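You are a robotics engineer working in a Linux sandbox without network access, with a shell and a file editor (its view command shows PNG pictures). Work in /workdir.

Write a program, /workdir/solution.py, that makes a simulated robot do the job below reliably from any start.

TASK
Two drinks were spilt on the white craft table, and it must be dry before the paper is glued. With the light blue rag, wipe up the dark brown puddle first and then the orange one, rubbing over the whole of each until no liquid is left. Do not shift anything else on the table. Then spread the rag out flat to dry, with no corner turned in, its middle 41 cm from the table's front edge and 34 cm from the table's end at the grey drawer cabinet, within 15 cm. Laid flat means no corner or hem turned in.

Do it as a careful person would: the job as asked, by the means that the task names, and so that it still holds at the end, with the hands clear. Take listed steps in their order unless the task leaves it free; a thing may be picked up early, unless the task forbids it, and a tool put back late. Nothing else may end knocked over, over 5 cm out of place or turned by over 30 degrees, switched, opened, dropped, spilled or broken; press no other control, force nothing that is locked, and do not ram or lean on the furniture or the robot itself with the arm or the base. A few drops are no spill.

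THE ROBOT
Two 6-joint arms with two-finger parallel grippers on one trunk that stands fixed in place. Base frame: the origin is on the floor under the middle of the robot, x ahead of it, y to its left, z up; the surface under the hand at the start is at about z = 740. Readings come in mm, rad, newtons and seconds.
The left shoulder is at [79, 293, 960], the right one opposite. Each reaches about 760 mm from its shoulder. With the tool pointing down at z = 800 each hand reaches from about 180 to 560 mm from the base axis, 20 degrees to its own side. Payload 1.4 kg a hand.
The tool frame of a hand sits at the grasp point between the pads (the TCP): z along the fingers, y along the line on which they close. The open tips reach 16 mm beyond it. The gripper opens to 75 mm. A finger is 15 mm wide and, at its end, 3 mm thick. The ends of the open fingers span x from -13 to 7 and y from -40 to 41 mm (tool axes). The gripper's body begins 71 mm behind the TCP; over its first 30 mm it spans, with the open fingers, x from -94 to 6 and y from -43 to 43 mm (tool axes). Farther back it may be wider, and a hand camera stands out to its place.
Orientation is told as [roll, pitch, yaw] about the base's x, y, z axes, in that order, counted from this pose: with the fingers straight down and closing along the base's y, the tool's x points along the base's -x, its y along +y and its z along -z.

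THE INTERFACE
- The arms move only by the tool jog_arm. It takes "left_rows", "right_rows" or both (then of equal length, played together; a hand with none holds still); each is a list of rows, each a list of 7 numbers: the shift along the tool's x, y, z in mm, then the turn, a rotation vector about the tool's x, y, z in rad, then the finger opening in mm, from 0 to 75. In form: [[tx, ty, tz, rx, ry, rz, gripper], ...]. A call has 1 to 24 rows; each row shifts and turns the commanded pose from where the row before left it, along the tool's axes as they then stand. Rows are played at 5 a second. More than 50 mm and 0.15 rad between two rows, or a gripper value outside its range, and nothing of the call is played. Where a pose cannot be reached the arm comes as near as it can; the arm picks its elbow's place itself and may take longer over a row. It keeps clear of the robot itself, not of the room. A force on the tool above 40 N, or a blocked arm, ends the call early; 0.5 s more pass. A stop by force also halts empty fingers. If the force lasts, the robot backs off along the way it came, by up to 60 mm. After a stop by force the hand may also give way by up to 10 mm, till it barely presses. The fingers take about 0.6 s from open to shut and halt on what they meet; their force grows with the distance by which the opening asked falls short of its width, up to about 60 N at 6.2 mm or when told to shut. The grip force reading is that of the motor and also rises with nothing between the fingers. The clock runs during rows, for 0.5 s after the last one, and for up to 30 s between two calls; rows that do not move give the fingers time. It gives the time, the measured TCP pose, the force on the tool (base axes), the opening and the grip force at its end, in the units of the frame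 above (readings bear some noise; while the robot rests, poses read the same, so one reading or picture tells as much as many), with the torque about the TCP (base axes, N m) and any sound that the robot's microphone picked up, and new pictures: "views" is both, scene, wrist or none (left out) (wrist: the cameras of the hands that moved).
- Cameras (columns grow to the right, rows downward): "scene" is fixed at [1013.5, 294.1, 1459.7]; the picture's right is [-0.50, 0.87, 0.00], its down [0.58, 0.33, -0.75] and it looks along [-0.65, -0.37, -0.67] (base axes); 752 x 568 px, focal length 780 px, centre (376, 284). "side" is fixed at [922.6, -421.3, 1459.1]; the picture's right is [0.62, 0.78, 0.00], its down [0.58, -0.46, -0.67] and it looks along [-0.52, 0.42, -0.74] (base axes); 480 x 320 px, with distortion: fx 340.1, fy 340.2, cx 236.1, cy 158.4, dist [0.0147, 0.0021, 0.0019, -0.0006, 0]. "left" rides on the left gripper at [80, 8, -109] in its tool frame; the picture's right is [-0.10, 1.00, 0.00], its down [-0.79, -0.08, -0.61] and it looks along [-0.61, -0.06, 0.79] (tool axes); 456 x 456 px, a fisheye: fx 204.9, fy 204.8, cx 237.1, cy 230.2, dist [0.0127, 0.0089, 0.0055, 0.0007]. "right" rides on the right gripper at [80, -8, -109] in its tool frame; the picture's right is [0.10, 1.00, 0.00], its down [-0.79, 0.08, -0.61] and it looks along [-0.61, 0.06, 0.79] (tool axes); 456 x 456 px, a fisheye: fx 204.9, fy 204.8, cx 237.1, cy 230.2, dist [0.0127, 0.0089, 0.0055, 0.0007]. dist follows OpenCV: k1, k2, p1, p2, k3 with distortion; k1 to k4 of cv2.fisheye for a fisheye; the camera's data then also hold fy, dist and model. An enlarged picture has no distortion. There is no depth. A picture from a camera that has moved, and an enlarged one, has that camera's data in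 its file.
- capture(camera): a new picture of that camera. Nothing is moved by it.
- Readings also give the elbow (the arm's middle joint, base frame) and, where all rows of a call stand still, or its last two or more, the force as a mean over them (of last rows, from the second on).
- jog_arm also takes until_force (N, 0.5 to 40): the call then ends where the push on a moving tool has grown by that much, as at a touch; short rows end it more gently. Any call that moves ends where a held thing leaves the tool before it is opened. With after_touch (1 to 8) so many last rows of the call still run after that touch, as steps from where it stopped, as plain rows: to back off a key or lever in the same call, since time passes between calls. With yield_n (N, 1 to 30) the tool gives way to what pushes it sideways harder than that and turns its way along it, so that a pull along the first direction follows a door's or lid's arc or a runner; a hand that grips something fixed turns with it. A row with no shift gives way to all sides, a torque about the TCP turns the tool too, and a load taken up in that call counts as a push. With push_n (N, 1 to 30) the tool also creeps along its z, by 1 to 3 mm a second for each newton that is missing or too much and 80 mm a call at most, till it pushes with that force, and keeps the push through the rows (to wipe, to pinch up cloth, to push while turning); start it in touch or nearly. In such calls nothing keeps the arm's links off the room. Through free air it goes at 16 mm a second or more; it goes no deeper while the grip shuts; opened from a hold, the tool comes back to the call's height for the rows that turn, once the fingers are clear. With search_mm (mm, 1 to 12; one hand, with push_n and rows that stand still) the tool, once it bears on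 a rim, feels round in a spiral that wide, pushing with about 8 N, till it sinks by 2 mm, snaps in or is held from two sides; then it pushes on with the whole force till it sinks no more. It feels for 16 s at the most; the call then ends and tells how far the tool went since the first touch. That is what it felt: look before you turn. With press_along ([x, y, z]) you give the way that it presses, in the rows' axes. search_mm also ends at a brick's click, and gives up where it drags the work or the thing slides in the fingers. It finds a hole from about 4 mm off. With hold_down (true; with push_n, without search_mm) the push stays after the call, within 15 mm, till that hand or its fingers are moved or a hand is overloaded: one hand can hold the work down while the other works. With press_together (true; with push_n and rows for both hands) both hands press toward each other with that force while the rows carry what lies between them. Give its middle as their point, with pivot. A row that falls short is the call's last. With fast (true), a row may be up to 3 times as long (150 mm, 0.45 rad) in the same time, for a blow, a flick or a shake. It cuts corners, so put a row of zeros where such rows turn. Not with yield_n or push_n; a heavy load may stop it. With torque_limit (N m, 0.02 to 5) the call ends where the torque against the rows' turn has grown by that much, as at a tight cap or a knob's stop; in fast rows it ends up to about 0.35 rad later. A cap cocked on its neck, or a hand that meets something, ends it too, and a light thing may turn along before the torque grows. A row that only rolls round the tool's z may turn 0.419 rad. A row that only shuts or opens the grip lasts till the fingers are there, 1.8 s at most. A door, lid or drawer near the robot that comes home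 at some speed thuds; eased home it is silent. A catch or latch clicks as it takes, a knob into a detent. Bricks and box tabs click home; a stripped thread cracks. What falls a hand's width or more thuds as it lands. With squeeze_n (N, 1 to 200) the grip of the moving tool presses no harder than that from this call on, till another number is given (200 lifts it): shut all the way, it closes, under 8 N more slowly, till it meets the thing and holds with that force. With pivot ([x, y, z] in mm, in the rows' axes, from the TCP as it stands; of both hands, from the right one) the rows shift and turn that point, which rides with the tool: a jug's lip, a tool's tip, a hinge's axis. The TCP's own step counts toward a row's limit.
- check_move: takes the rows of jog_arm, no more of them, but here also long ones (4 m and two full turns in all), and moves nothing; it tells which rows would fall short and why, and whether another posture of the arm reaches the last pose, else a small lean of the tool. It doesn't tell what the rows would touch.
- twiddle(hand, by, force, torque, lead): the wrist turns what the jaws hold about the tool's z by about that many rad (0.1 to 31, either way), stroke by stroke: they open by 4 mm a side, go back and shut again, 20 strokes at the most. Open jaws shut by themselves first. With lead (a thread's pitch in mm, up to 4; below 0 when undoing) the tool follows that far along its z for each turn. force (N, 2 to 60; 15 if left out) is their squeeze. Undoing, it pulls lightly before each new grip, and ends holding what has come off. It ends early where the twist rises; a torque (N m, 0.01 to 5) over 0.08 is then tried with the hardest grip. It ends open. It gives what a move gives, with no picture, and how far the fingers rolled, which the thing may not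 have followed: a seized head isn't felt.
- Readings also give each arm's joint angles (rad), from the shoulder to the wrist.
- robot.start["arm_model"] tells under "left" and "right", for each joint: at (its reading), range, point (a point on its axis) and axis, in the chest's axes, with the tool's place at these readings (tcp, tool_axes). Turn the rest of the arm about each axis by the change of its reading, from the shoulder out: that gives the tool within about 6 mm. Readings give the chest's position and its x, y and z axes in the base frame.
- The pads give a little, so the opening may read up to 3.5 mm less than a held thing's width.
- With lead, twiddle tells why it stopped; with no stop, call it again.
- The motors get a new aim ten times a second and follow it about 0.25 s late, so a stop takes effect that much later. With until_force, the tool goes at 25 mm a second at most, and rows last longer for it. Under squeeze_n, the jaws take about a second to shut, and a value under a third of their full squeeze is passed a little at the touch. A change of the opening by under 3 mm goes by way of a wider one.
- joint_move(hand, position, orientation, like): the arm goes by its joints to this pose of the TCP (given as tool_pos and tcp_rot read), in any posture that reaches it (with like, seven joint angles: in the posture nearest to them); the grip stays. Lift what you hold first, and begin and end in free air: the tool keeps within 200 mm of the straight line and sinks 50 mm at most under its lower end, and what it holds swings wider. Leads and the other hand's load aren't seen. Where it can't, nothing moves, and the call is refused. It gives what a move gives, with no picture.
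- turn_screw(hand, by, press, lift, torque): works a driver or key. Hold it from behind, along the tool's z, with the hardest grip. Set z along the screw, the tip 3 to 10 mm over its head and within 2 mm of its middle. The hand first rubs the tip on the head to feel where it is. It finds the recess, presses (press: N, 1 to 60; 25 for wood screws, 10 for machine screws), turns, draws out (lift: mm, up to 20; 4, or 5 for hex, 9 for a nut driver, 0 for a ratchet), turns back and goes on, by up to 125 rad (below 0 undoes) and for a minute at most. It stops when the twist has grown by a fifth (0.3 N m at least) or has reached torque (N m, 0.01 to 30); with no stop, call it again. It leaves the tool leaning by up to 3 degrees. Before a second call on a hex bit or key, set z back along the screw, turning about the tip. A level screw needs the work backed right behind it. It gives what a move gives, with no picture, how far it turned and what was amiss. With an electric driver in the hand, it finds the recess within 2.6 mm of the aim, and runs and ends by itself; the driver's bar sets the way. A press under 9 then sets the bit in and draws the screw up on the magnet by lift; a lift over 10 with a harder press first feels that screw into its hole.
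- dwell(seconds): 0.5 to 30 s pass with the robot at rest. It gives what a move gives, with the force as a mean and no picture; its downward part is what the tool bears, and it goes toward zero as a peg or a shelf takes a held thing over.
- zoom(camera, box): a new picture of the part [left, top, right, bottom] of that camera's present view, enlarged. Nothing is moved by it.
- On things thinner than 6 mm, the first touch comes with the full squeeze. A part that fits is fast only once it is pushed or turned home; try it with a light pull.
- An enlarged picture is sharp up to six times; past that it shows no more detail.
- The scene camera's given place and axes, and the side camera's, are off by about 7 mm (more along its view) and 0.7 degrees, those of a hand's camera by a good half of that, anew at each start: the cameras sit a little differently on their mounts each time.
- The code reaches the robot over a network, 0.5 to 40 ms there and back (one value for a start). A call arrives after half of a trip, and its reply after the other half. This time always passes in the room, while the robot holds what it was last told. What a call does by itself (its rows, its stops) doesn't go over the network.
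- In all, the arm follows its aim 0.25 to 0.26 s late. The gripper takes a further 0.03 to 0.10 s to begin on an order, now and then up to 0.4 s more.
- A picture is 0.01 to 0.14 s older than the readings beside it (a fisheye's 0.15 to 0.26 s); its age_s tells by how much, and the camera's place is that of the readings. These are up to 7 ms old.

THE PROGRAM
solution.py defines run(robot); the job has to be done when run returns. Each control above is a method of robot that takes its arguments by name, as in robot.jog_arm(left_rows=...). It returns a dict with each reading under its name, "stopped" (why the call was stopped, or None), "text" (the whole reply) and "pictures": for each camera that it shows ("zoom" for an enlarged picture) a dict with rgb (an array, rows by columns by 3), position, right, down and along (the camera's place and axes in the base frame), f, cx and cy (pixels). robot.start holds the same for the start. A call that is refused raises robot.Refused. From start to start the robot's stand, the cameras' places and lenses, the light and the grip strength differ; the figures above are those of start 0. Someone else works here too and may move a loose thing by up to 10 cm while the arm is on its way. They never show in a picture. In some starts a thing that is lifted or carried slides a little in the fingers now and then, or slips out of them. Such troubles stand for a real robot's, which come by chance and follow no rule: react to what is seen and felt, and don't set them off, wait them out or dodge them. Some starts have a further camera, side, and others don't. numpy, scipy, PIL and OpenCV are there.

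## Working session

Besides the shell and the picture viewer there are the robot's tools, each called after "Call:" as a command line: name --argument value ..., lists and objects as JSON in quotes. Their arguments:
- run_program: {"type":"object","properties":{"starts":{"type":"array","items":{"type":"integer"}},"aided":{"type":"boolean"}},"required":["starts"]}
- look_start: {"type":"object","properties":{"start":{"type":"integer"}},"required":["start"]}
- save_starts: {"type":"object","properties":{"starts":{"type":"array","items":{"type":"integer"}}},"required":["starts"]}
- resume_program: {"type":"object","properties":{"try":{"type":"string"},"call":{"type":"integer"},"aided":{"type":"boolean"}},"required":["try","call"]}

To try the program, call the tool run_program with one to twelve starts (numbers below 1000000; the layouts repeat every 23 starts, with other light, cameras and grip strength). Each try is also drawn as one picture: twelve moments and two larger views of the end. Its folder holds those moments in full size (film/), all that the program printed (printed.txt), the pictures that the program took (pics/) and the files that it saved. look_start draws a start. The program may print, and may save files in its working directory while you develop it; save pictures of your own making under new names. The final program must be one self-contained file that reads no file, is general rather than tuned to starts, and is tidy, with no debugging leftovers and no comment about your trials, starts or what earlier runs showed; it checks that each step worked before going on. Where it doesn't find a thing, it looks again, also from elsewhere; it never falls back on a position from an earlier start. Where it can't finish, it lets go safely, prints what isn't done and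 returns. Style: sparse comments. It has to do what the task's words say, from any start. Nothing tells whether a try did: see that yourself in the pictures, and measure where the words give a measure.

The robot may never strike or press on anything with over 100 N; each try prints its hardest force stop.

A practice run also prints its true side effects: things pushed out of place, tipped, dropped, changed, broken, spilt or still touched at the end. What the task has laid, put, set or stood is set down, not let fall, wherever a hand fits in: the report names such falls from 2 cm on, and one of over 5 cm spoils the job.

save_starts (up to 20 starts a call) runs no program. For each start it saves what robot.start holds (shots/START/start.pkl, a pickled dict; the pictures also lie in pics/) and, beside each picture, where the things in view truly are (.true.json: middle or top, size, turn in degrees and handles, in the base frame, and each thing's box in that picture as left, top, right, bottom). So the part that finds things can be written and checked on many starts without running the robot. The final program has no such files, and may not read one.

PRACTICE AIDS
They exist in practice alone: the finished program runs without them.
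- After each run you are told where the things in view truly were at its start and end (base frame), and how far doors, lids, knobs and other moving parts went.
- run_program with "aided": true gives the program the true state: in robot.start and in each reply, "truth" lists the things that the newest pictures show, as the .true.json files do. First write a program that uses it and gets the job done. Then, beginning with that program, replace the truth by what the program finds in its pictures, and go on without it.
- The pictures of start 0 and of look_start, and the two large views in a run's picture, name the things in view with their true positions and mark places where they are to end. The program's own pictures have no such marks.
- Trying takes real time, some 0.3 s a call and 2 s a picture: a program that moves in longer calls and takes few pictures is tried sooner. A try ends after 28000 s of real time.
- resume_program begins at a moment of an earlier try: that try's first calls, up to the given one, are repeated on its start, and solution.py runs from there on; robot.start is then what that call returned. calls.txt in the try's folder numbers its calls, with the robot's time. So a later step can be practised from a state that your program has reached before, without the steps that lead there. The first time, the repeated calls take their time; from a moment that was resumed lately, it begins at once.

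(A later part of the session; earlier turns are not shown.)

View /workdir/pics/m.png

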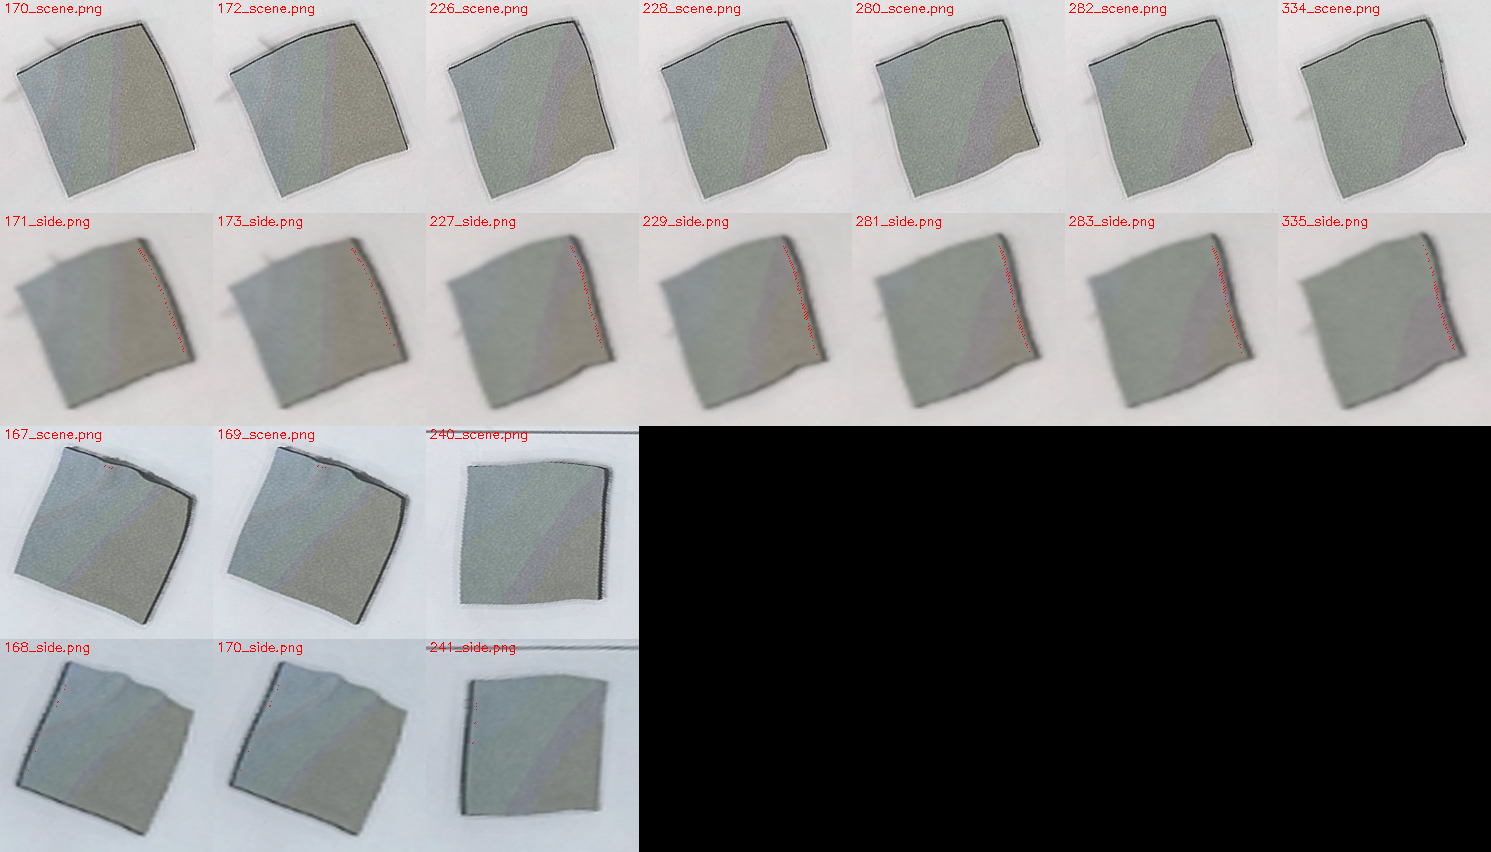

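View /workdir/pics/m2.png

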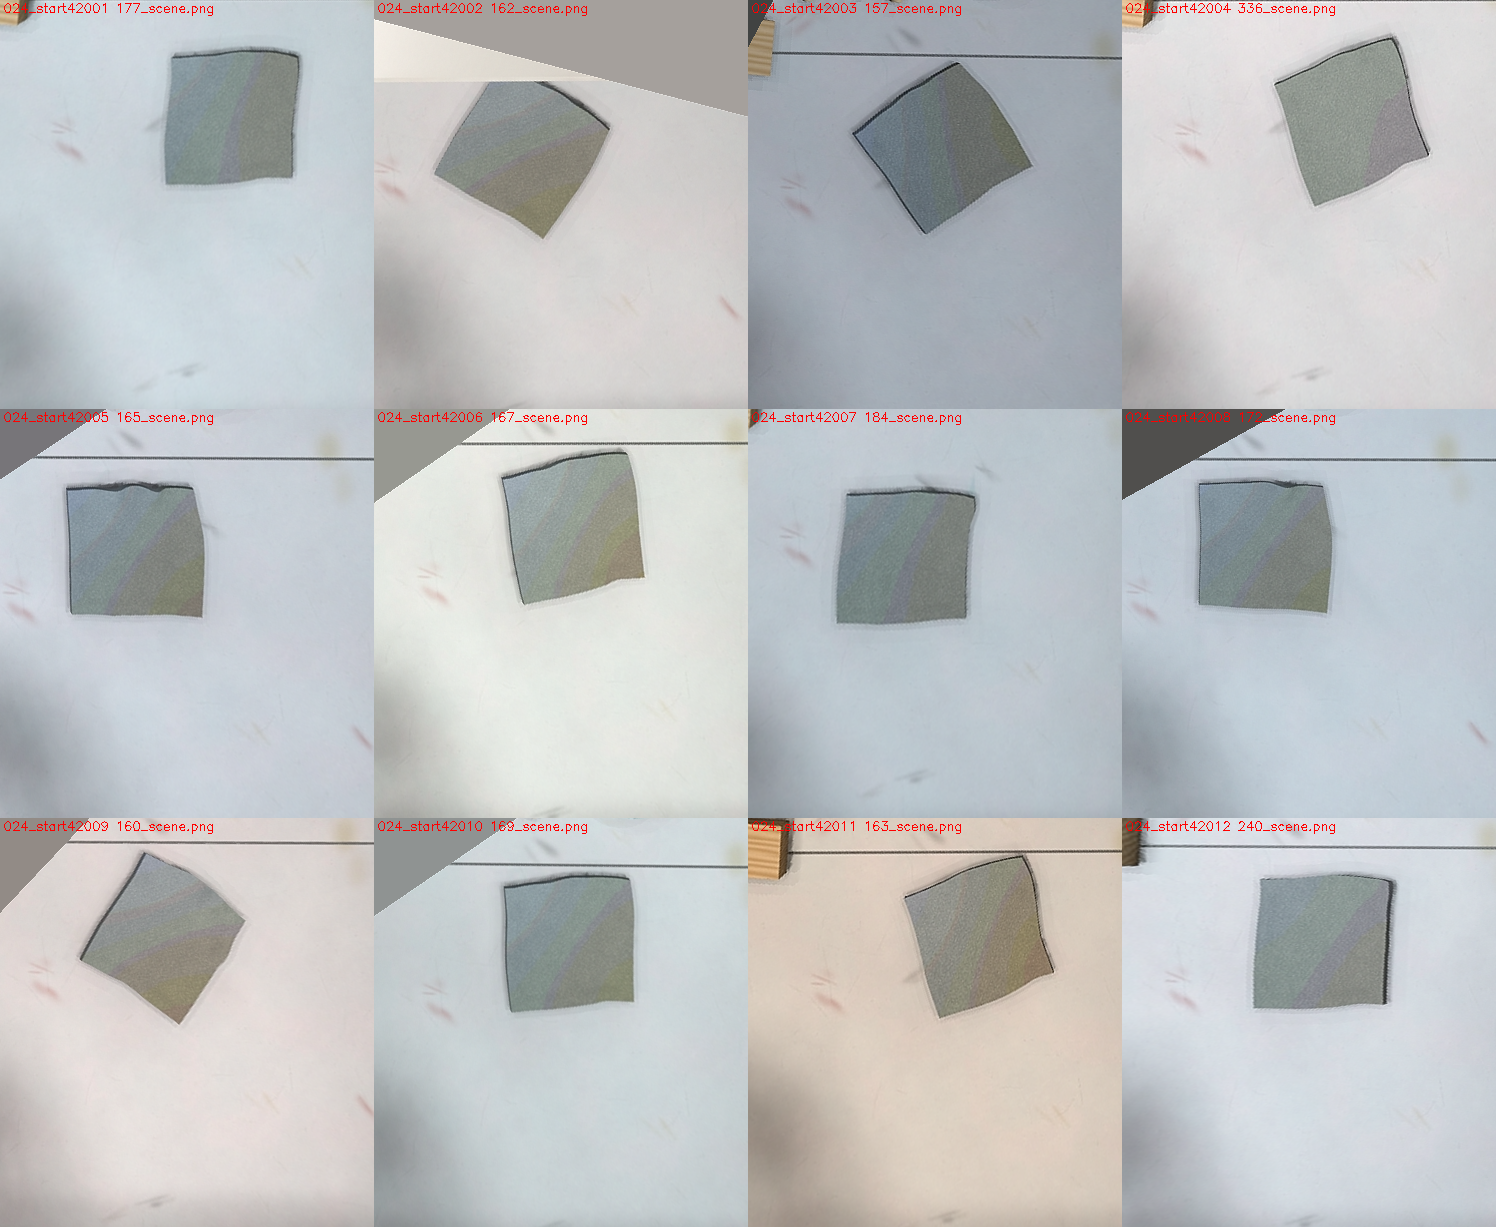

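```bash
cd /workdir && md5sum solution.py dev/clean_024.py && cat dev/mk.sh && wc -l dev/vision.py dev/job.py && cat dev/vision.py
```

```text
129097abbfa29aeea1968918bd36b96c  solution.py
129097abbfa29aeea1968918bd36b96c  dev/clean_024.py
cd /workdir; cat dev/vision.py dev/job.py > dev/prog.py; cat dev/prog.py "$@" > solution.py
  295 dev/vision.py
  513 dev/job.py
  808 total
"""Wipe up two puddles with the rag, then leave the rag spread flat at its drying place.

The rag is never lifted. Two fingertips press it down just inside its leading hem and
draw it over the table, so the cloth stays in tension and does not ruck up.
Lengths are in mm and angles in rad, in the base frame.
"""
from contextlib import suppress
from dataclasses import dataclass, replace
from itertools import product

import cv2
import numpy as np
from scipy import ndimage
from scipy.spatial.transform import Rotation

TABLE_Z = 740.0
FROM_FRONT, FROM_END, PLACE_TOLERANCE = 410.0, 340.0, 150.0

CELL = 2.0
ORIGIN = np.array([0.0, -700.0])
MAP = ORIGIN + CELL * np.stack(np.mgrid[:450, :700], axis=-1)
AHEAD = (np.abs(MAP[..., 0] - 400) < 200) & (np.abs(MAP[..., 1]) < 300)
TABLE, THING, HIDDEN = 1, 2, 3

TOOL_DOWN = np.diag([-1.0, 1.0, -1.0])
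TIP = np.array([-3.0, 0.0, 16.0])  # between the fingertips, in the tool frame
OPENING = 64.0
PUSH_N = 3.0
HEM = 21.0  # the fingertips press this far inside the rag's outline
LAG = 12.0  # sliding fingertips trail their command by about this much
WEAVE = OPENING / 2 + LAG
NEAREST_X = 262.0  # a pressing hand is sent no nearer to the trunk
HOVER_Z, LOOK_Z, PARK_Z = TABLE_Z + 55, TABLE_Z + 150, TABLE_Z + 260
MAX_TILT, MAX_TILT_INWARD = 0.55, 0.35  # a tilted wrist folds up when it is drawn backward
GENTLE_SLANT, MAX_SLANT = 0.5, 0.93  # a hem that is drawn at a slant puckers


class Unfinished(Exception):
    """A step of the job could not be done."""


def norm(vector):
    return float(np.linalg.norm(vector))


def unit(vector):
    return vector / max(norm(vector), 1e-9)


def heading(angle):
    return np.array([np.cos(angle), np.sin(angle)])


def bearing(vector):
    return float(np.arctan2(vector[1], vector[0]))


def square_to(way):
    return np.array([-way[1], way[0]])


def wrap(angle, period):
    return (angle + period / 2) % period - period / 2


def sample(layer, points):
    """Values of a map layer at points of the table."""
    cells = np.rint((np.asarray(points) - ORIGIN) / CELL).astype(int)
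    cells = np.clip(cells, 0, np.array(layer.shape) - 1)
    return layer[cells[..., 0], cells[..., 1]]


def area_of(mask):
    return float(mask.sum()) * CELL ** 2


def disc(centre, radius):
    return np.linalg.norm(MAP - centre, axis=-1) < radius


def hull(points):
    mask = np.zeros(MAP.shape[:2], np.uint8)
    cells = np.rint((points - ORIGIN) / CELL).astype(np.int32)
    return cv2.fillConvexPoly(mask, cv2.convexHull(cells[:, ::-1].copy()), 1).astype(bool)


def depth_inside(mask):
    return CELL * np.minimum(cv2.distanceTransform(mask.astype(np.uint8), cv2.DIST_L2, 5), 1000)


def shrink(mask, by):
    return depth_inside(mask) > by


def grow(mask, by):
    return ~shrink(~mask, by)


def blobs(mask, smallest, largest):
    """The connected parts of a mask with an area between the two limits."""
    _, labels, stats, _ = cv2.connectedComponentsWithStats(mask.astype(np.uint8), connectivity=4)
    areas = stats[:, cv2.CC_STAT_AREA] * CELL ** 2
    return [labels == i for i in range(1, len(areas)) if smallest < areas[i] < largest]


def project(picture, points):
    """Pixel coordinates of points, and which of them lie in the picture."""
    offset = points - np.asarray(picture["position"])
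    x, y, z = (offset @ np.asarray(picture[axis]) for axis in ("right", "down", "along"))
    off_axis = np.arctan2(np.hypot(x, y), z)
    if picture.get("model") == "fisheye":
        bent = off_axis * np.polyval([*picture["dist"][::-1], 1], off_axis ** 2)
        u, v = np.array([x, y]) * bent / np.maximum(np.hypot(x, y), 1e-6)
    else:
        u, v = np.array([x, y]) / np.maximum(z, 1)
        k1, k2, p1, p2, k3 = picture.get("dist", [0] * 5)
        r2 = u * u + v * v
        gain = np.polyval([k3, k2, k1, 1], r2)
        u, v = (u * gain + 2 * p1 * u * v + p2 * (r2 + 2 * u * u),
                v * gain + 2 * p2 * u * v + p1 * (r2 + 2 * v * v))
    column = picture["cx"] + picture["f"] * u - 0.5
    row = picture["cy"] + picture.get("fy", picture["f"]) * v - 0.5
    height, width = picture["rgb"].shape[:2]
    seen = (off_axis < 1.1) & (column >= 0) & (column <= width - 1) & (row >= 0) & (row <= height - 1)
    return np.where(seen, column, 0).astype(np.float32), np.where(seen, row, 0).astype(np.float32), seen


def table_white(colours):
    """The colour of the well-lit table, taken where it is not overexposed."""
    level = np.percentile(colours.sum(axis=1), 85)
    off = np.abs(colours.sum(axis=1) - level) + 1000 * (colours.max(axis=1) > 252)
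    return np.median(colours[np.argsort(off)[:1500]], axis=0)


def span(values, longest):
    """The range of the values, or, where that is too long, the stretch of it that holds the most."""
    values = np.sort(values)
    counts = np.searchsorted(values, values + longest) - np.arange(len(values))
    first = counts.argmax()
    return np.percentile(values[first:first + counts[first]], [0.3, 99.7])


@dataclass
class Rag:
    corners: np.ndarray  # of the rectangle around the cloth
    mask: np.ndarray
    whole: bool  # all of it was in sight
    creased: float  # area shaded by ridges
    longest: float  # no side can be longer than this

    @property
    def centre(self):
        return self.corners.mean(axis=0)

    @property
    def sides(self):
        return self.corners - np.roll(self.corners, 1, axis=0)

    @property
    def area(self):
        return area_of(self.mask)

    def at(self, centre):
        return replace(self, corners=self.corners + centre - self.centre)

    def extent(self, way):
        return float(((self.corners - self.centre) @ way).max())

    def bluntness(self):
        """Area in the outermost 15 mm of the bluntest corner, against that of a right angle."""
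        reach = MAP[self.mask] @ np.transpose([unit(corner - self.centre) for corner in self.corners])
        return (reach > reach.max(axis=0) - 15).sum(axis=0).max() * CELL ** 2 / 15 ** 2


@dataclass(eq=False)
class Puddle:
    name: str
    centre: np.ndarray
    radius: float


class View:
    """A picture redrawn as a map of the table top, with colours relative to the table's white."""

    def __init__(self, picture):
        column, row, self.seen = project(picture, np.dstack([MAP, np.full(MAP.shape[:2], TABLE_Z + 3)]))
        rgb = cv2.remap(picture["rgb"], column, row, cv2.INTER_LINEAR).astype(np.float32)
        rgb = cv2.GaussianBlur(rgb, (0, 0), 0.7) + 3
        white = table_white(rgb[AHEAD & self.seen] if (AHEAD & self.seen).any() else rgb.reshape(-1, 3))
        rgb = np.minimum(rgb / white, 258 / white.max())
        soft = cv2.GaussianBlur(rgb, (0, 0), 0.8)
        self.warm = np.log(soft[..., 0] / soft[..., 2])
        self.green = np.log(soft[..., 1] / soft[..., 2])
        self.light = soft.mean(axis=-1) * self.seen
        self.even = np.hypot(*np.gradient(np.log(self.light + 0.01))) < 0.03
        self.blue = (self.warm < -0.1) & (self.green < -0.035) & (self.light > 0.3)

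        # Sure patches of each kind spread out as far as the sharpest edge between them.
        daylight = cv2.morphologyEx(np.minimum(self.light, 1), cv2.MORPH_CLOSE, np.ones((101, 101), np.uint8))
        neutral = (np.abs(self.warm) < 0.06) & (np.abs(self.green) < 0.04)
        self.white = neutral & (self.light > 0.87 * np.maximum(daylight, 0.75))
        coloured = ((self.warm < -0.085) | (self.warm > 0.17)) & (self.light > 0.33) | (self.warm > 0.45)
        seeds = np.zeros(self.seen.shape, np.int32)
        seeds[shrink(self.white, 3)] = TABLE
        seeds[shrink(self.light < 0.3, 3)] = HIDDEN
        seeds[shrink(coloured | self.dim_islands(), 3)] = THING
        seeds[~self.seen] = HIDDEN
        cv2.watershed(np.clip(255 + 100 * np.log(rgb / 1.2), 0, 255).astype(np.uint8), seeds)
        self.table = seeds == TABLE
        self.things = seeds == THING
        self.hidden = seeds == HIDDEN

    def dim_islands(self):
        """Even patches set off from brighter ground by a sharp edge, as the soaked rag is and a shadow is not."""
        lit = self.light > 0.33
        islands = np.zeros_like(lit)
        for patch in blobs(shrink(self.even & lit, 3), 3000, 30000):
            reach = depth_inside(~patch)
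            rim = self.light[(reach > 10) & (reach < 15) & lit]
            if rim.size and np.percentile(rim, 70) > 1.15 * np.median(self.light[patch & ~shrink(patch, 4)]):
                islands |= patch
        return islands

    def rag(self, known=None):
        """The light blue cloth; where it is known to lie it may be stained all over."""
        best, best_score = None, 0.1
        for core in blobs(shrink(self.things, 5), 4000, 45000):
            mask = ndimage.binary_fill_holes(grow(core, 12) & self.things)
            rim = grow(mask, 8) & ~grow(mask, 3)
            pale = np.median(self.light[mask]) > 0.33 and np.median(self.warm[mask]) > -0.3
            score = self.blue[mask].mean()
            if known:
                score += 1 - norm(MAP[mask].mean(axis=0) - known.centre) / 200
            if score > best_score and pale and self.table[rim].mean() > (0.15 if known else 0.4):
                rag = self.outline(mask, rim, known.longest if known else np.inf)
                if norm(rag.sides[0]) < 2.2 * norm(rag.sides[1]) < 2.2 ** 2 * norm(rag.sides[0]):
                    best, best_score = rag, score
        return best

    def outline(self, mask, rim, longest):
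        """Fit a rectangle to the cloth; the hems that border on bare table give its direction."""
        slope = np.gradient(cv2.GaussianBlur(mask.astype(np.float32), (0, 0), 2.5))
        outward = (slope[0] + 1j * slope[1])[rim & ~grow(self.hidden, 8)]
        angle = np.angle(np.sum(outward ** 4)) / 4
        axes = np.array([heading(angle), heading(angle + np.pi / 2)])
        (near, far), (right, left) = (span(MAP[mask] @ axis, longest) for axis in axes)
        corners = np.array([[near, right], [far, right], [far, left], [near, left]]) @ axes
        mask = mask & grow(hull(corners), 5)
        cloth = mask | (hull(MAP[mask]) & ~self.table)
        creased = area_of(shrink(cloth, 10) & ~self.even)
        return Rag(corners, cloth, bool(self.hidden[rim].mean() < 0.02), creased, longest)

    def puddles(self):
        """Warm-coloured patches lying free on the table, told apart by how dark they are."""
        found = []
        liquid = self.warm > 0.3
        for mask in blobs(ndimage.binary_fill_holes(shrink(grow(liquid, 6), 6)), 600, 12000):
            warm, green, light = (np.median(layer[mask & liquid]) for layer in (self.warm, self.green, self.light))
            centre, radius = cv2.minEnclosingCircle(MAP[mask].astype(np.float32))
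            compact = area_of(mask) > 0.3 * np.pi * radius ** 2
            free = self.table[grow(mask, 20) & ~grow(mask, 8)].mean() > 0.85
            if compact and free and warm > 0.4 and 0.33 < green / warm < 0.72 and light < 0.68:
                found.append(Puddle("brown" if light < 0.42 else "orange", np.array(centre), radius))
        return found

    def edge(self, outward):
        """The table's edge that faces about that way, as (visible length, normal, distance from the origin)."""
        points = MAP[shrink(self.seen, 14)]

        def beyond(layer, distance):
            return sample(layer, points + distance * outward)

        points = points[beyond(self.light, -6) > 1.15 * beyond(self.light, 6)]
        points = points[beyond(self.table, -8) & (beyond(self.light, -8) > 0.45)]
        for distance in range(30, 240, 30):
            points = points[~beyond(self.white, distance) | (beyond(self.light, distance) < 0.85)]
        best = (0.0, outward, 0.0)
        for turn in np.radians(np.arange(-20, 20.1, 0.5)):
            normal = heading(bearing(outward) + turn)
            counts, limits = np.histogram(points @ normal, bins=1200, range=(-1200, 1200))
            lengths = ndimage.uniform_filter1d(counts * CELL, 7)
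            if lengths.max() > best[0]:
                best = (lengths.max(), normal, limits[lengths.argmax()] + CELL / 2)
        return best

    def liquid(self, puddle, zone):
        """Mask of the drops in a zone and of any film at a puddle's place; None if that is out of sight."""
        cloth = blobs(self.things, 6000, np.inf)
        bare = zone & ~grow(np.any([self.hidden, *cloth], axis=0), 8)
        place = disc(puddle.centre, puddle.radius)
        if bare[place].mean() < 0.9:
            return None
        warm, green = (layer - np.median(layer[bare & ~place]) for layer in (self.warm, self.green))
        film = np.median(warm[place & bare]) > 0.04
        return (bare & (warm > 0.15) & (green > 0.3 * warm)) | (place & film)
```

```bash
cd /workdir && cat dev/job.py
```

```text
def frame(pose):
    """TCP position and tool axes of a pose (fingertip x, y, z, roll, pitch, yaw)."""
    axes = Rotation.from_euler("xyz", pose[3:]).as_matrix() @ TOOL_DOWN
    return pose[:3] - axes @ TIP, axes


class Arm:
    def __init__(self, robot, hand):
        self.robot, self.hand, self.reading = robot, hand, robot.start
        model = robot.start["arm_model"][hand]
        joints, chest = np.array(model["point"]), robot.start["chest position"]
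        self.base = joints[0, :2] + chest[:2]
        self.shoulder = np.array([norm(joints[1, :2] - joints[0, :2]), joints[1, 2] + chest[2]])
        self.length = norm(joints[3] - joints[1]) + norm(joints[4] - joints[3])
        self.wrist = TOOL_DOWN @ (np.array(model["tool_axes"]) @ (joints[4] - model["tcp"]) - TIP)
        self.aim = self.pose()
        self.lean = np.zeros(2)
        self.missed = []
        self.parked = False

    def pose(self):
        angles = np.array(self.reading[f"{self.hand}_tcp_rot"], float)
        axes = Rotation.from_euler("xyz", angles).as_matrix() @ TOOL_DOWN
        return np.concatenate([self.reading[f"{self.hand}_tool_pos"] + axes @ TIP, angles])

    def tilt_for(self, point, yaw, height=HOVER_Z):
        """The least outward tilt of the fingers with which they reach a point."""
        tilts = np.arange(0, MAX_TILT + 0.01, 0.025)
        ahead = self.wrist[0] * np.cos(tilts) - self.wrist[2] * np.sin(tilts)
        up = self.wrist[0] * np.sin(tilts) + self.wrist[2] * np.cos(tilts)
        out = np.linalg.norm(point - self.base + ahead[:, None] * heading(yaw), axis=1)
        fits = np.hypot(out - self.shoulder[0], height + up - self.shoulder[1]) < 0.96 * self.length
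        return float(tilts[fits.argmax()]) if fits.any() else np.inf

    def may_go(self, point):
        across = -np.sign(self.base[1]) * point[1]
        return point[0] > NEAREST_X - 25 and across < 130 and all(norm(point - spot) > 40 for spot in self.missed)

    def follow(self, poses, pressing=False):
        """Play the steps between successive poses; False if the robot stopped early."""
        frames = [frame(pose) for pose in poses]
        rows = [np.r_[axes.T @ (end - start), Rotation.from_matrix(axes.T @ turned).as_rotvec(), OPENING].tolist()
                for (start, axes), (end, turned) in zip(frames, frames[1:])]
        self.parked = False
        for first in range(0, len(rows), 24):
            options = {"push_n": PUSH_N, "press_along": (-frames[first][1][2]).tolist()} if pressing else {}
            self.reading = self.robot.jog_arm(**{f"{self.hand}_rows": rows[first:first + 24]}, **options)
            if self.reading["stopped"]:
                self.aim = self.pose()
                return False
        self.aim = np.concatenate([self.pose()[:3], poses[-1][3:]])
        return True

    def move(self, point, height, yaw, tilt, step=40.0):
        goal = np.array([*point, height, self.lean @ heading(yaw), -tilt, yaw])
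        for _ in range(3):
            way = goal - self.pose()
            count = int(max(norm(way[:3]) / step, np.abs(way[3:]).sum() / 0.14)) + 1
            self.follow(np.linspace(self.pose(), goal, count + 1))
            if norm(goal[:3] - self.pose()[:3]) < 15:
                return True
        return False

    def lift(self):
        height = HOVER_Z + 20 - self.aim[2]
        if height > 15:
            self.follow(np.linspace(self.aim, self.aim + [0, 0, height, 0, 0, 0], 6))

    def park(self):
        if not self.parked:
            self.lift()
            self.parked = self.move(self.base * [1, 1.1] + [270, 0], PARK_Z, -0.5 * np.sign(self.base[1]), 0.3)

    def look_at(self, point):
        """Hold the hand's camera above a point, as near as the arm gets."""
        yaw = bearing(point - self.base)
        while self.tilt_for(point, yaw, LOOK_Z) > 0.45:
            point = point - 10 * heading(yaw)
        self.lift()
        self.move(point, LOOK_Z, yaw, max(0.25, self.tilt_for(point, yaw, LOOK_Z)))

    def hover(self, point, yaw):
        arrived = self.move(point, HOVER_Z, yaw, min(self.tilt_for(point, yaw), MAX_TILT))
        if not arrived:
            self.missed.append(point)
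        return arrived

    def press(self, point, yaw):
        """Set the fingertips down; False if they come to rest on something else than the table."""
        if self.move(point, TABLE_Z + 20, yaw, min(self.tilt_for(point, yaw), MAX_TILT), step=15):
            for _ in range(4):
                height = self.aim[2]
                self.follow([self.aim] * 5, pressing=True)
                if height - self.aim[2] < 4 and self.aim[2] < TABLE_Z + 15:
                    break
            if self.aim[2] < TABLE_Z + 25:
                return True
        self.missed.append(point)
        return False

    def slide(self, points):
        """Draw the pressing fingertips through points of the table."""
        roll, yaw, poses = self.aim[3], self.aim[5], [self.aim]
        for point in np.maximum(points, [NEAREST_X, -np.inf]):
            count = int(norm(point - poses[-1][:2]) / 18) + 1
            for spot in np.linspace(poses[-1][:2], point, count + 1)[1:]:
                pitch = np.clip(-min(self.tilt_for(spot, yaw), MAX_TILT), poses[-1][4] - 0.1, poses[-1][4] + 0.1)
                poses.append(np.array([*spot, self.aim[2], roll, pitch, yaw]))
        return self.follow(poses, pressing=True)

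    def level(self, way, swing):
        """A drawn rag swings in behind the fingertip that bears harder: lean the hand onto the other one."""
        if abs(swing) < 0.7:
            self.lean = np.clip(self.lean - 0.08 * swing * way, -0.08, 0.08)


@dataclass
class Stroke:
    arm: Arm
    yaw: float
    grip: np.ndarray
    shift: np.ndarray
    effort: float

    def tips(self):
        return self.grip + np.outer([-1, 1], heading(self.yaw + np.pi / 2)) * (OPENING / 2 + 2)


@dataclass
class Pass:
    start: np.ndarray
    end: np.ndarray
    weave: float
    effort: float


def agreed(points, within):
    """Indices of the largest group of points that lie close together."""
    groups = [[i for i, other in enumerate(points) if norm(other - point) < within] for point in points]
    return max(groups, key=len, default=[])


class Job:
    def __init__(self, robot):
        self.robot = robot
        self.arms = [Arm(robot, hand) for hand in ("left", "right")]
        self.fixed_cameras = [name for name in robot.start["pictures"] if name in ("scene", "side")]
        self.rag = None
        self.flat_area = None
        self.place = None
        self.puddles, self.wet = [], []
        self.on_table = np.ones(MAP.shape[:2], bool)
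        self.free = np.zeros(MAP.shape[:2], bool)

    def view(self, camera):
        return View(self.robot.capture(camera=camera)["pictures"][camera])

    def enlarged(self, camera, point):
        picture = self.robot.start["pictures"][camera]
        column, row, _ = project(picture, np.append(point, TABLE_Z))
        half = 130 * picture["f"] / norm(picture["position"] - np.append(point, TABLE_Z))
        height, width = picture["rgb"].shape[:2]
        box = np.clip([column - half, row - half, column + half, row + half], 0, [width, height] * 2)
        return View(self.robot.zoom(camera=camera, box=box.astype(int).tolist())["pictures"]["zoom"])

    def use(self, arm):
        for other in self.arms:
            if other is not arm:
                other.park()
        return arm

    def look_at(self, point):
        arm = self.use(min(self.arms, key=lambda arm: norm(point - arm.base) + 250 * arm.parked))
        arm.look_at(point)
        return self.view(arm.hand)

    def search_views(self):
        """Ever more views of the table: first with the hands out of the way, then from above its parts."""
        self.use(None)
        yield [self.view(camera) for camera in self.fixed_cameras + [arm.hand for arm in self.arms]]
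        for arm in self.arms:
            for point in arm.base * [1, 0.5] + np.array([[400, 0], [200, 0]]):
                yield [self.look_at(point)]

    def survey(self):
        """Find the puddles, the drying place, the rag and the free part of the table."""
        pictures = self.robot.start["pictures"]
        views = [View(pictures[camera]) for camera in self.fixed_cameras + [arm.hand for arm in self.arms]]
        more = self.search_views()
        while not (self.find_puddles(views) and self.find_place(views)):
            further = next(more, None)
            if further is None:
                raise Unfinished("the puddles or the table's edges were not found")
            views += further
        self.wet = list(self.puddles)
        self.find_rag(views)
        self.measure_rag(views[:len(self.fixed_cameras)])
        self.update_free(views)

    def find_puddles(self, views):
        seen = [puddle for view in views for puddle in view.puddles()]
        self.puddles = []
        for name in ("brown", "orange"):
            alike = [puddle for puddle in seen if puddle.name == name]
            group = [alike[i] for i in agreed([puddle.centre for puddle in alike], 60)]
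            if len(group) < 2:
                return False
            self.puddles.append(Puddle(name, np.median([puddle.centre for puddle in group], axis=0),
                                       np.median([puddle.radius for puddle in group])))
        return True

    def find_place(self, views):
        """Measure from the front edge and from the end by the cabinet, the only end within the map."""
        middle = np.mean([puddle.centre for puddle in self.puddles], axis=0)
        edges = []
        for outward in np.array([[-1.0, 0], [0, 1.0]]):
            lines = [(normal, distance - normal @ middle)
                     for length, normal, distance in (view.edge(outward) for view in views) if length > 200]
            group = [lines[i] for i in agreed([gap for _, gap in lines], 40)]
            if len(group) < 2:
                return False
            normal = unit(np.median([normal for normal, _ in group], axis=0))
            edges.append((normal, np.median([gap for _, gap in group]) + normal @ middle))
        normals, distances = (np.array(part) for part in zip(*edges))
        self.place = np.linalg.solve(normals, distances - [FROM_FRONT, FROM_END])
        self.on_table = (MAP @ normals.T < distances + 20).all(axis=-1)
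        return True

    def find_rag(self, views=()):
        """Spot the rag in any view, then take its outline from close above."""
        more = self.search_views()
        while views is not None:
            for rag in [view.rag(self.rag) for view in views]:
                if rag and sample(self.on_table, rag.centre):
                    rag = self.look_at(rag.centre).rag(rag)
                    if rag:
                        self.rag = rag
                        return
            views = next(more, None)
        raise Unfinished("the rag was not found")

    def measure_rag(self, views):
        """The size of the flat rag; the fixed cameras give it more truly than a hand's does."""
        rags = [rag for rag in (view.rag(self.rag) for view in views) if rag and rag.whole]
        self.flat_area = np.mean([rag.area for rag in rags]) if rags else 0.92 * self.rag.area
        self.rag.longest = 1.08 * np.median([norm(side) for rag in rags + [self.rag] for side in rag.sides])

    def update_free(self, views):
        seen = np.any([shrink(~view.hidden, 15) for view in views], axis=0)
        bare = np.any([shrink(view.table, 15) for view in views], axis=0)
        covered = [grow(rag.mask, 25) for rag in (view.rag(self.rag) for view in views) if rag]
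        covered += [disc(puddle.centre, puddle.radius + 50) for puddle in self.puddles]
        free = np.where(seen, bare, self.free) | np.any(covered, axis=0)
        self.free = shrink(grow(free, 18), 18) & self.on_table

    def look_again(self):
        views = next(self.search_views())
        self.find_rag(views)
        self.update_free(views)

    def blocked(self):
        """Where the rag may not go: off the free table, or into a puddle whose turn has not come."""
        puddles = [disc(puddle.centre, puddle.radius + 15) for puddle in self.wet[1:]]
        return np.any([~self.free, *puddles], axis=0) & ~grow(hull(self.rag.corners), 15)

    def plan(self, rag, goal, blocked, weave=0.0, slant=MAX_SLANT):
        """The easiest way for one hand to draw the rag straight to the goal, or None."""
        shift = goal - rag.centre
        way = unit(shift)
        strokes = []
        for side in rag.sides:
            along = unit(side)
            normal = -square_to(along)
            if normal @ way < np.cos(slant):
                continue
            slack = max(rag.extent(along) - HEM - OPENING / 2 - 6, 0)
            grip = rag.centre + normal * (rag.extent(normal) - HEM) + along * slack * np.clip(2 * way @ along, -1, 1)
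            for arm in self.arms:
                if not (arm.may_go(grip) and arm.may_go(grip + shift)):
                    continue
                outward = [bearing(point - arm.base) for point in (grip, grip + shift)]
                yaw = np.mean(outward) + wrap(bearing(normal) - np.mean(outward), np.pi)
                tilts = [arm.tilt_for(point, yaw) for point in (grip, grip + shift)]
                limit = MAX_TILT if heading(yaw) @ way > 0 else MAX_TILT_INWARD
                if max(tilts) <= limit + 0.01 and np.abs(yaw - np.array(outward)).max() < 1.85:
                    effort = sum(tilts) + (1 - normal @ way) + 0.05 * arm.parked
                    strokes.append(Stroke(arm, yaw, grip, shift, effort))
        across = weave * square_to(way)
        moves = (0 * shift, shift, shift / 2 + across, shift / 2 - across, shift + across, shift - across)
        if not strokes or blocked[hull(np.vstack([rag.corners + move for move in moves]))].any():
            return None
        return min(strokes, key=lambda stroke: stroke.effort)

    def line_up(self, stroke):
        """Hover over the hem and correct the stroke by what the hand's own camera sees."""
        arm, offset = self.use(stroke.arm), stroke.grip - self.rag.centre
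        rag, goal = self.rag, self.rag.centre + stroke.shift
        for _ in range(3):
            if not arm.hover(stroke.grip, stroke.yaw):
                return None
            view = self.view(arm.hand)
            last, rag = rag, view.rag(rag)
            if rag is None or norm(rag.centre - self.rag.centre) > 60:
                return None
            stroke.yaw += wrap(bearing(rag.sides[0]) - stroke.yaw, np.pi / 2)
            normal = heading(stroke.yaw) * np.sign(heading(stroke.yaw) @ offset)
            stroke.grip = rag.centre + offset + normal * (rag.extent(normal) - HEM - normal @ offset)
            if norm(rag.centre - last.centre) < 25:
                break
        depth = depth_inside(rag.mask)
        while sample(depth, stroke.tips()).min() < HEM - 3 and norm(stroke.grip - rag.centre) > 10:
            stroke.grip = stroke.grip + 2 * unit(rag.centre - stroke.grip)
        for puddle, seen in product(self.wet[:1], view.puddles()):
            if norm(seen.centre - puddle.centre) < 50 and seen.radius > 0.8 * puddle.radius:
                goal = goal + seen.centre - puddle.centre
                puddle.centre = seen.centre
        stroke.shift = goal - rag.centre
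        return rag

    def take_hold(self, stroke):
        """Press the fingertips on the rag's leading hem; False if the rag is not under them."""
        rag = self.line_up(stroke)
        if rag and stroke.arm.press(stroke.grip, stroke.yaw):
            if self.view(stroke.arm.hand).table[shrink(rag.mask, 15)].mean() < 0.1:
                self.rag = rag
                return True
        stroke.arm.lift()
        self.find_rag([self.view(stroke.arm.hand)])
        return False

    def draw(self, goal, weave=0.0):
        """One stroke of the rag, weaving over the puddle if asked; True if the rag came along."""
        stroke = self.plan(self.rag, goal, self.blocked(), weave)
        if stroke is None or not self.take_hold(stroke):
            return False
        way, goal = unit(stroke.shift), self.rag.centre + stroke.shift
        points = []
        if weave:
            puddle = self.wet[0]
            for count, distance in enumerate(np.arange(-puddle.radius - 6, puddle.radius + 7, 12)):
                points.append(puddle.centre + distance * way + (-1) ** count * weave * square_to(way))
        stroke.arm.slide(points + [stroke.grip + stroke.shift + LAG * way])
        stroke.arm.lift()
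        view, self.rag = self.view(stroke.arm.hand), self.rag.at(goal)
        rag = view.rag(self.rag)
        if rag and norm(rag.centre - goal) < 45:
            self.rag = rag
        else:
            self.find_rag([view])
        if not weave:
            stroke.arm.level(way, wrap(bearing(self.rag.sides[0]) - stroke.yaw, np.pi / 2))
        return norm(self.rag.centre - goal) < 45

    def route(self, goals, slant=MAX_SLANT):
        """The next stop on the way to the first goal that one stroke, or else two, can reach, or None."""
        blocked, start = self.blocked(), self.rag.centre

        def joins(first, second):
            return self.plan(self.rag.at(first), second, blocked, slant=slant)

        for goal in goals:
            if joins(start, goal):
                return goal
        stops = MAP[::15, ::15][shrink(~blocked, 70)[::15, ::15]]
        stops = [stop for stop in stops if norm(stop - start) > 40 and joins(start, stop)]
        for goal in goals:
            for stop in sorted(stops, key=lambda stop: norm(stop - start) + norm(goal - stop)):
                if norm(goal - stop) > 40 and joins(stop, goal):
                    return stop
        return None

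    def wiping_pass(self, puddle, start, blocked):
        """The fullest pass from the start over the puddle that can also be drawn back, or None."""
        way = unit(puddle.centre - start)
        for weave, overshoot in product((WEAVE, WEAVE / 2), (40, 25, 10)):
            end = puddle.centre + way * (puddle.radius + overshoot + HEM - self.rag.extent(way))
            there = self.plan(self.rag.at(start), end, blocked, weave)
            back = there and self.plan(self.rag.at(end), start, blocked)
            if back:
                return Pass(start, end, weave, there.effort + back.effort - overshoot / 125 - weave / 60)
        return None

    def draw_beside(self, puddle):
        """Get the rag ready for a pass over the puddle, clear of it, and return that pass."""
        for attempt in range(10):
            blocked, here, options = self.blocked(), self.rag.centre, []
            for turn in np.arange(16) * np.pi / 8:
                way = heading(bearing(self.rag.sides[0]) + turn)
                starts = [puddle.centre + way * (puddle.radius + self.rag.extent(way) + gap) for gap in (35, 18)]
                option = self.wiping_pass(puddle, starts[0], blocked) or self.wiping_pass(puddle, starts[1], blocked)
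                if option:
                    option.effort += norm(option.start - here) / 500
                    options.append(option)
            options.sort(key=lambda option: option.effort)
            gap = norm(puddle.centre - here) - puddle.radius - self.rag.extent(unit(puddle.centre - here))
            ready = 5 < gap < 100 and self.wiping_pass(puddle, here, blocked)
            if ready and (not options or ready.effort < options[0].effort + 0.3 * (attempt + 1)):
                return ready
            stop = self.route([option.start for option in options if norm(option.start - here) > 15])
            if stop is not None:
                self.draw(stop)
            elif ready:
                return ready
            elif attempt < 2:
                self.look_again()
            else:
                raise Unfinished("there is no free way for the rag")
        raise Unfinished("the rag does not follow the fingers")

    def rub(self, puddle, weaving):
        for _ in range(4):
            wipe = self.draw_beside(puddle)
            if self.draw(wipe.end, wipe.weave if weaving else 0.0):
                return
        raise Unfinished("the rag does not follow the fingers")

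    def leftover(self, puddle):
        """A point where liquid may be left on or around a puddle's place; None if all is seen to be dry."""
        self.draw_beside(puddle)
        views = [self.look_at(puddle.centre)] + [self.view(camera) for camera in self.fixed_cameras]
        self.update_free(views)
        zone = disc(puddle.centre, puddle.radius + 90) & ~grow(self.blocked(), 20)
        zone |= disc(puddle.centre, puddle.radius + 20)
        masks = [view.liquid(puddle, zone) for view in views + [self.enlarged("scene", puddle.centre)]]
        masks = [mask for mask in masks if mask is not None]
        if not masks:
            return puddle.centre
        points = MAP[max(masks, key=area_of)]
        if len(points) < 3:
            return None
        return points[np.linalg.norm(points - points.mean(axis=0), axis=1).argmin()]

    def wipe(self):
        """Take up the next puddle in a straight stroke, then rub over its whole place until nothing is left."""
        puddle = self.wet[0]
        self.rub(puddle, weaving=False)
        for _ in range(5):
            self.rub(puddle, weaving=True)
            left = self.leftover(puddle)
            if left is None:
                self.wet.remove(puddle)
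                return
            puddle.centre = left
        raise Unfinished("some liquid is left")

    def draw_to_place(self):
        """Draw the rag as near to its drying place as the hands reach."""
        offsets = sorted(10.0 * np.mgrid[-9:10, -9:10].reshape(2, -1).T, key=norm)
        for within, slant in ((55, GENTLE_SLANT), (85, GENTLE_SLANT), (85, MAX_SLANT)):
            goals = [self.place + offset for offset in offsets if norm(offset) < within]
            for _ in range(3):
                if norm(self.rag.centre - self.place) < within + 15:
                    return
                stop = self.route(goals, slant)
                if stop is None:
                    break
                self.draw(stop)

    def is_flat(self):
        """Whether the rag shows its full area, four sharp corners and no ridge."""
        self.use(None)
        rags = [self.view(camera).rag(self.rag) for camera in self.fixed_cameras]
        rags = [rag for rag in rags if rag and rag.whole]
        if not rags:
            self.find_rag([self.look_at(self.rag.centre)])
            rags = [self.rag]
        self.rag = max(rags, key=lambda rag: rag.area)
        even = all(rag.creased < 150 for rag in rags)
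        return even and self.rag.area > 0.88 * self.flat_area and self.rag.bluntness() < 2.5

    def smooth(self):
        """Draw the rag by its other hems in turn, which pulls out ridges and unrolls a tucked-in hem."""
        inward = min((unit(side) for side in self.rag.sides), key=lambda way: way[0])
        for shift in (190 * inward, 120 * square_to(inward), -150 * square_to(inward)):
            for share in (1.0, 0.7, 0.4):
                goal = self.rag.centre + share * shift
                if self.plan(self.rag, goal, self.blocked()):
                    self.draw(goal)
                    break

    def spread(self):
        flat = True
        for _ in range(4):
            if not flat:
                self.smooth()
            self.draw_to_place()
            flat = self.is_flat()
            if flat and norm(self.rag.centre - self.place) < 0.7 * PLACE_TOLERANCE:
                return
            self.look_again()
        raise Unfinished("it does not lie flat at its place")


def run(robot):
    job = Job(robot)
    steps = [("find the rag, the puddles and the drying place", job.survey),
             ("wipe up the brown puddle", job.wipe),
             ("wipe up the orange puddle", job.wipe),
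             ("spread the rag out", job.spread)]
    try:
        while steps:
            steps[0][1]()
            steps.pop(0)
        print("Both puddles are wiped up and the rag lies flat at its place.")
    except (Unfinished, robot.Refused) as problem:
        print(f"Not done: {'; '.join(name for name, _ in steps)} ({problem}).")
    for arm in job.arms:
        with suppress(robot.Refused):
            arm.park()
        if not arm.parked:
            print(f"Not done: move the {arm.hand} hand out of the way.")
```

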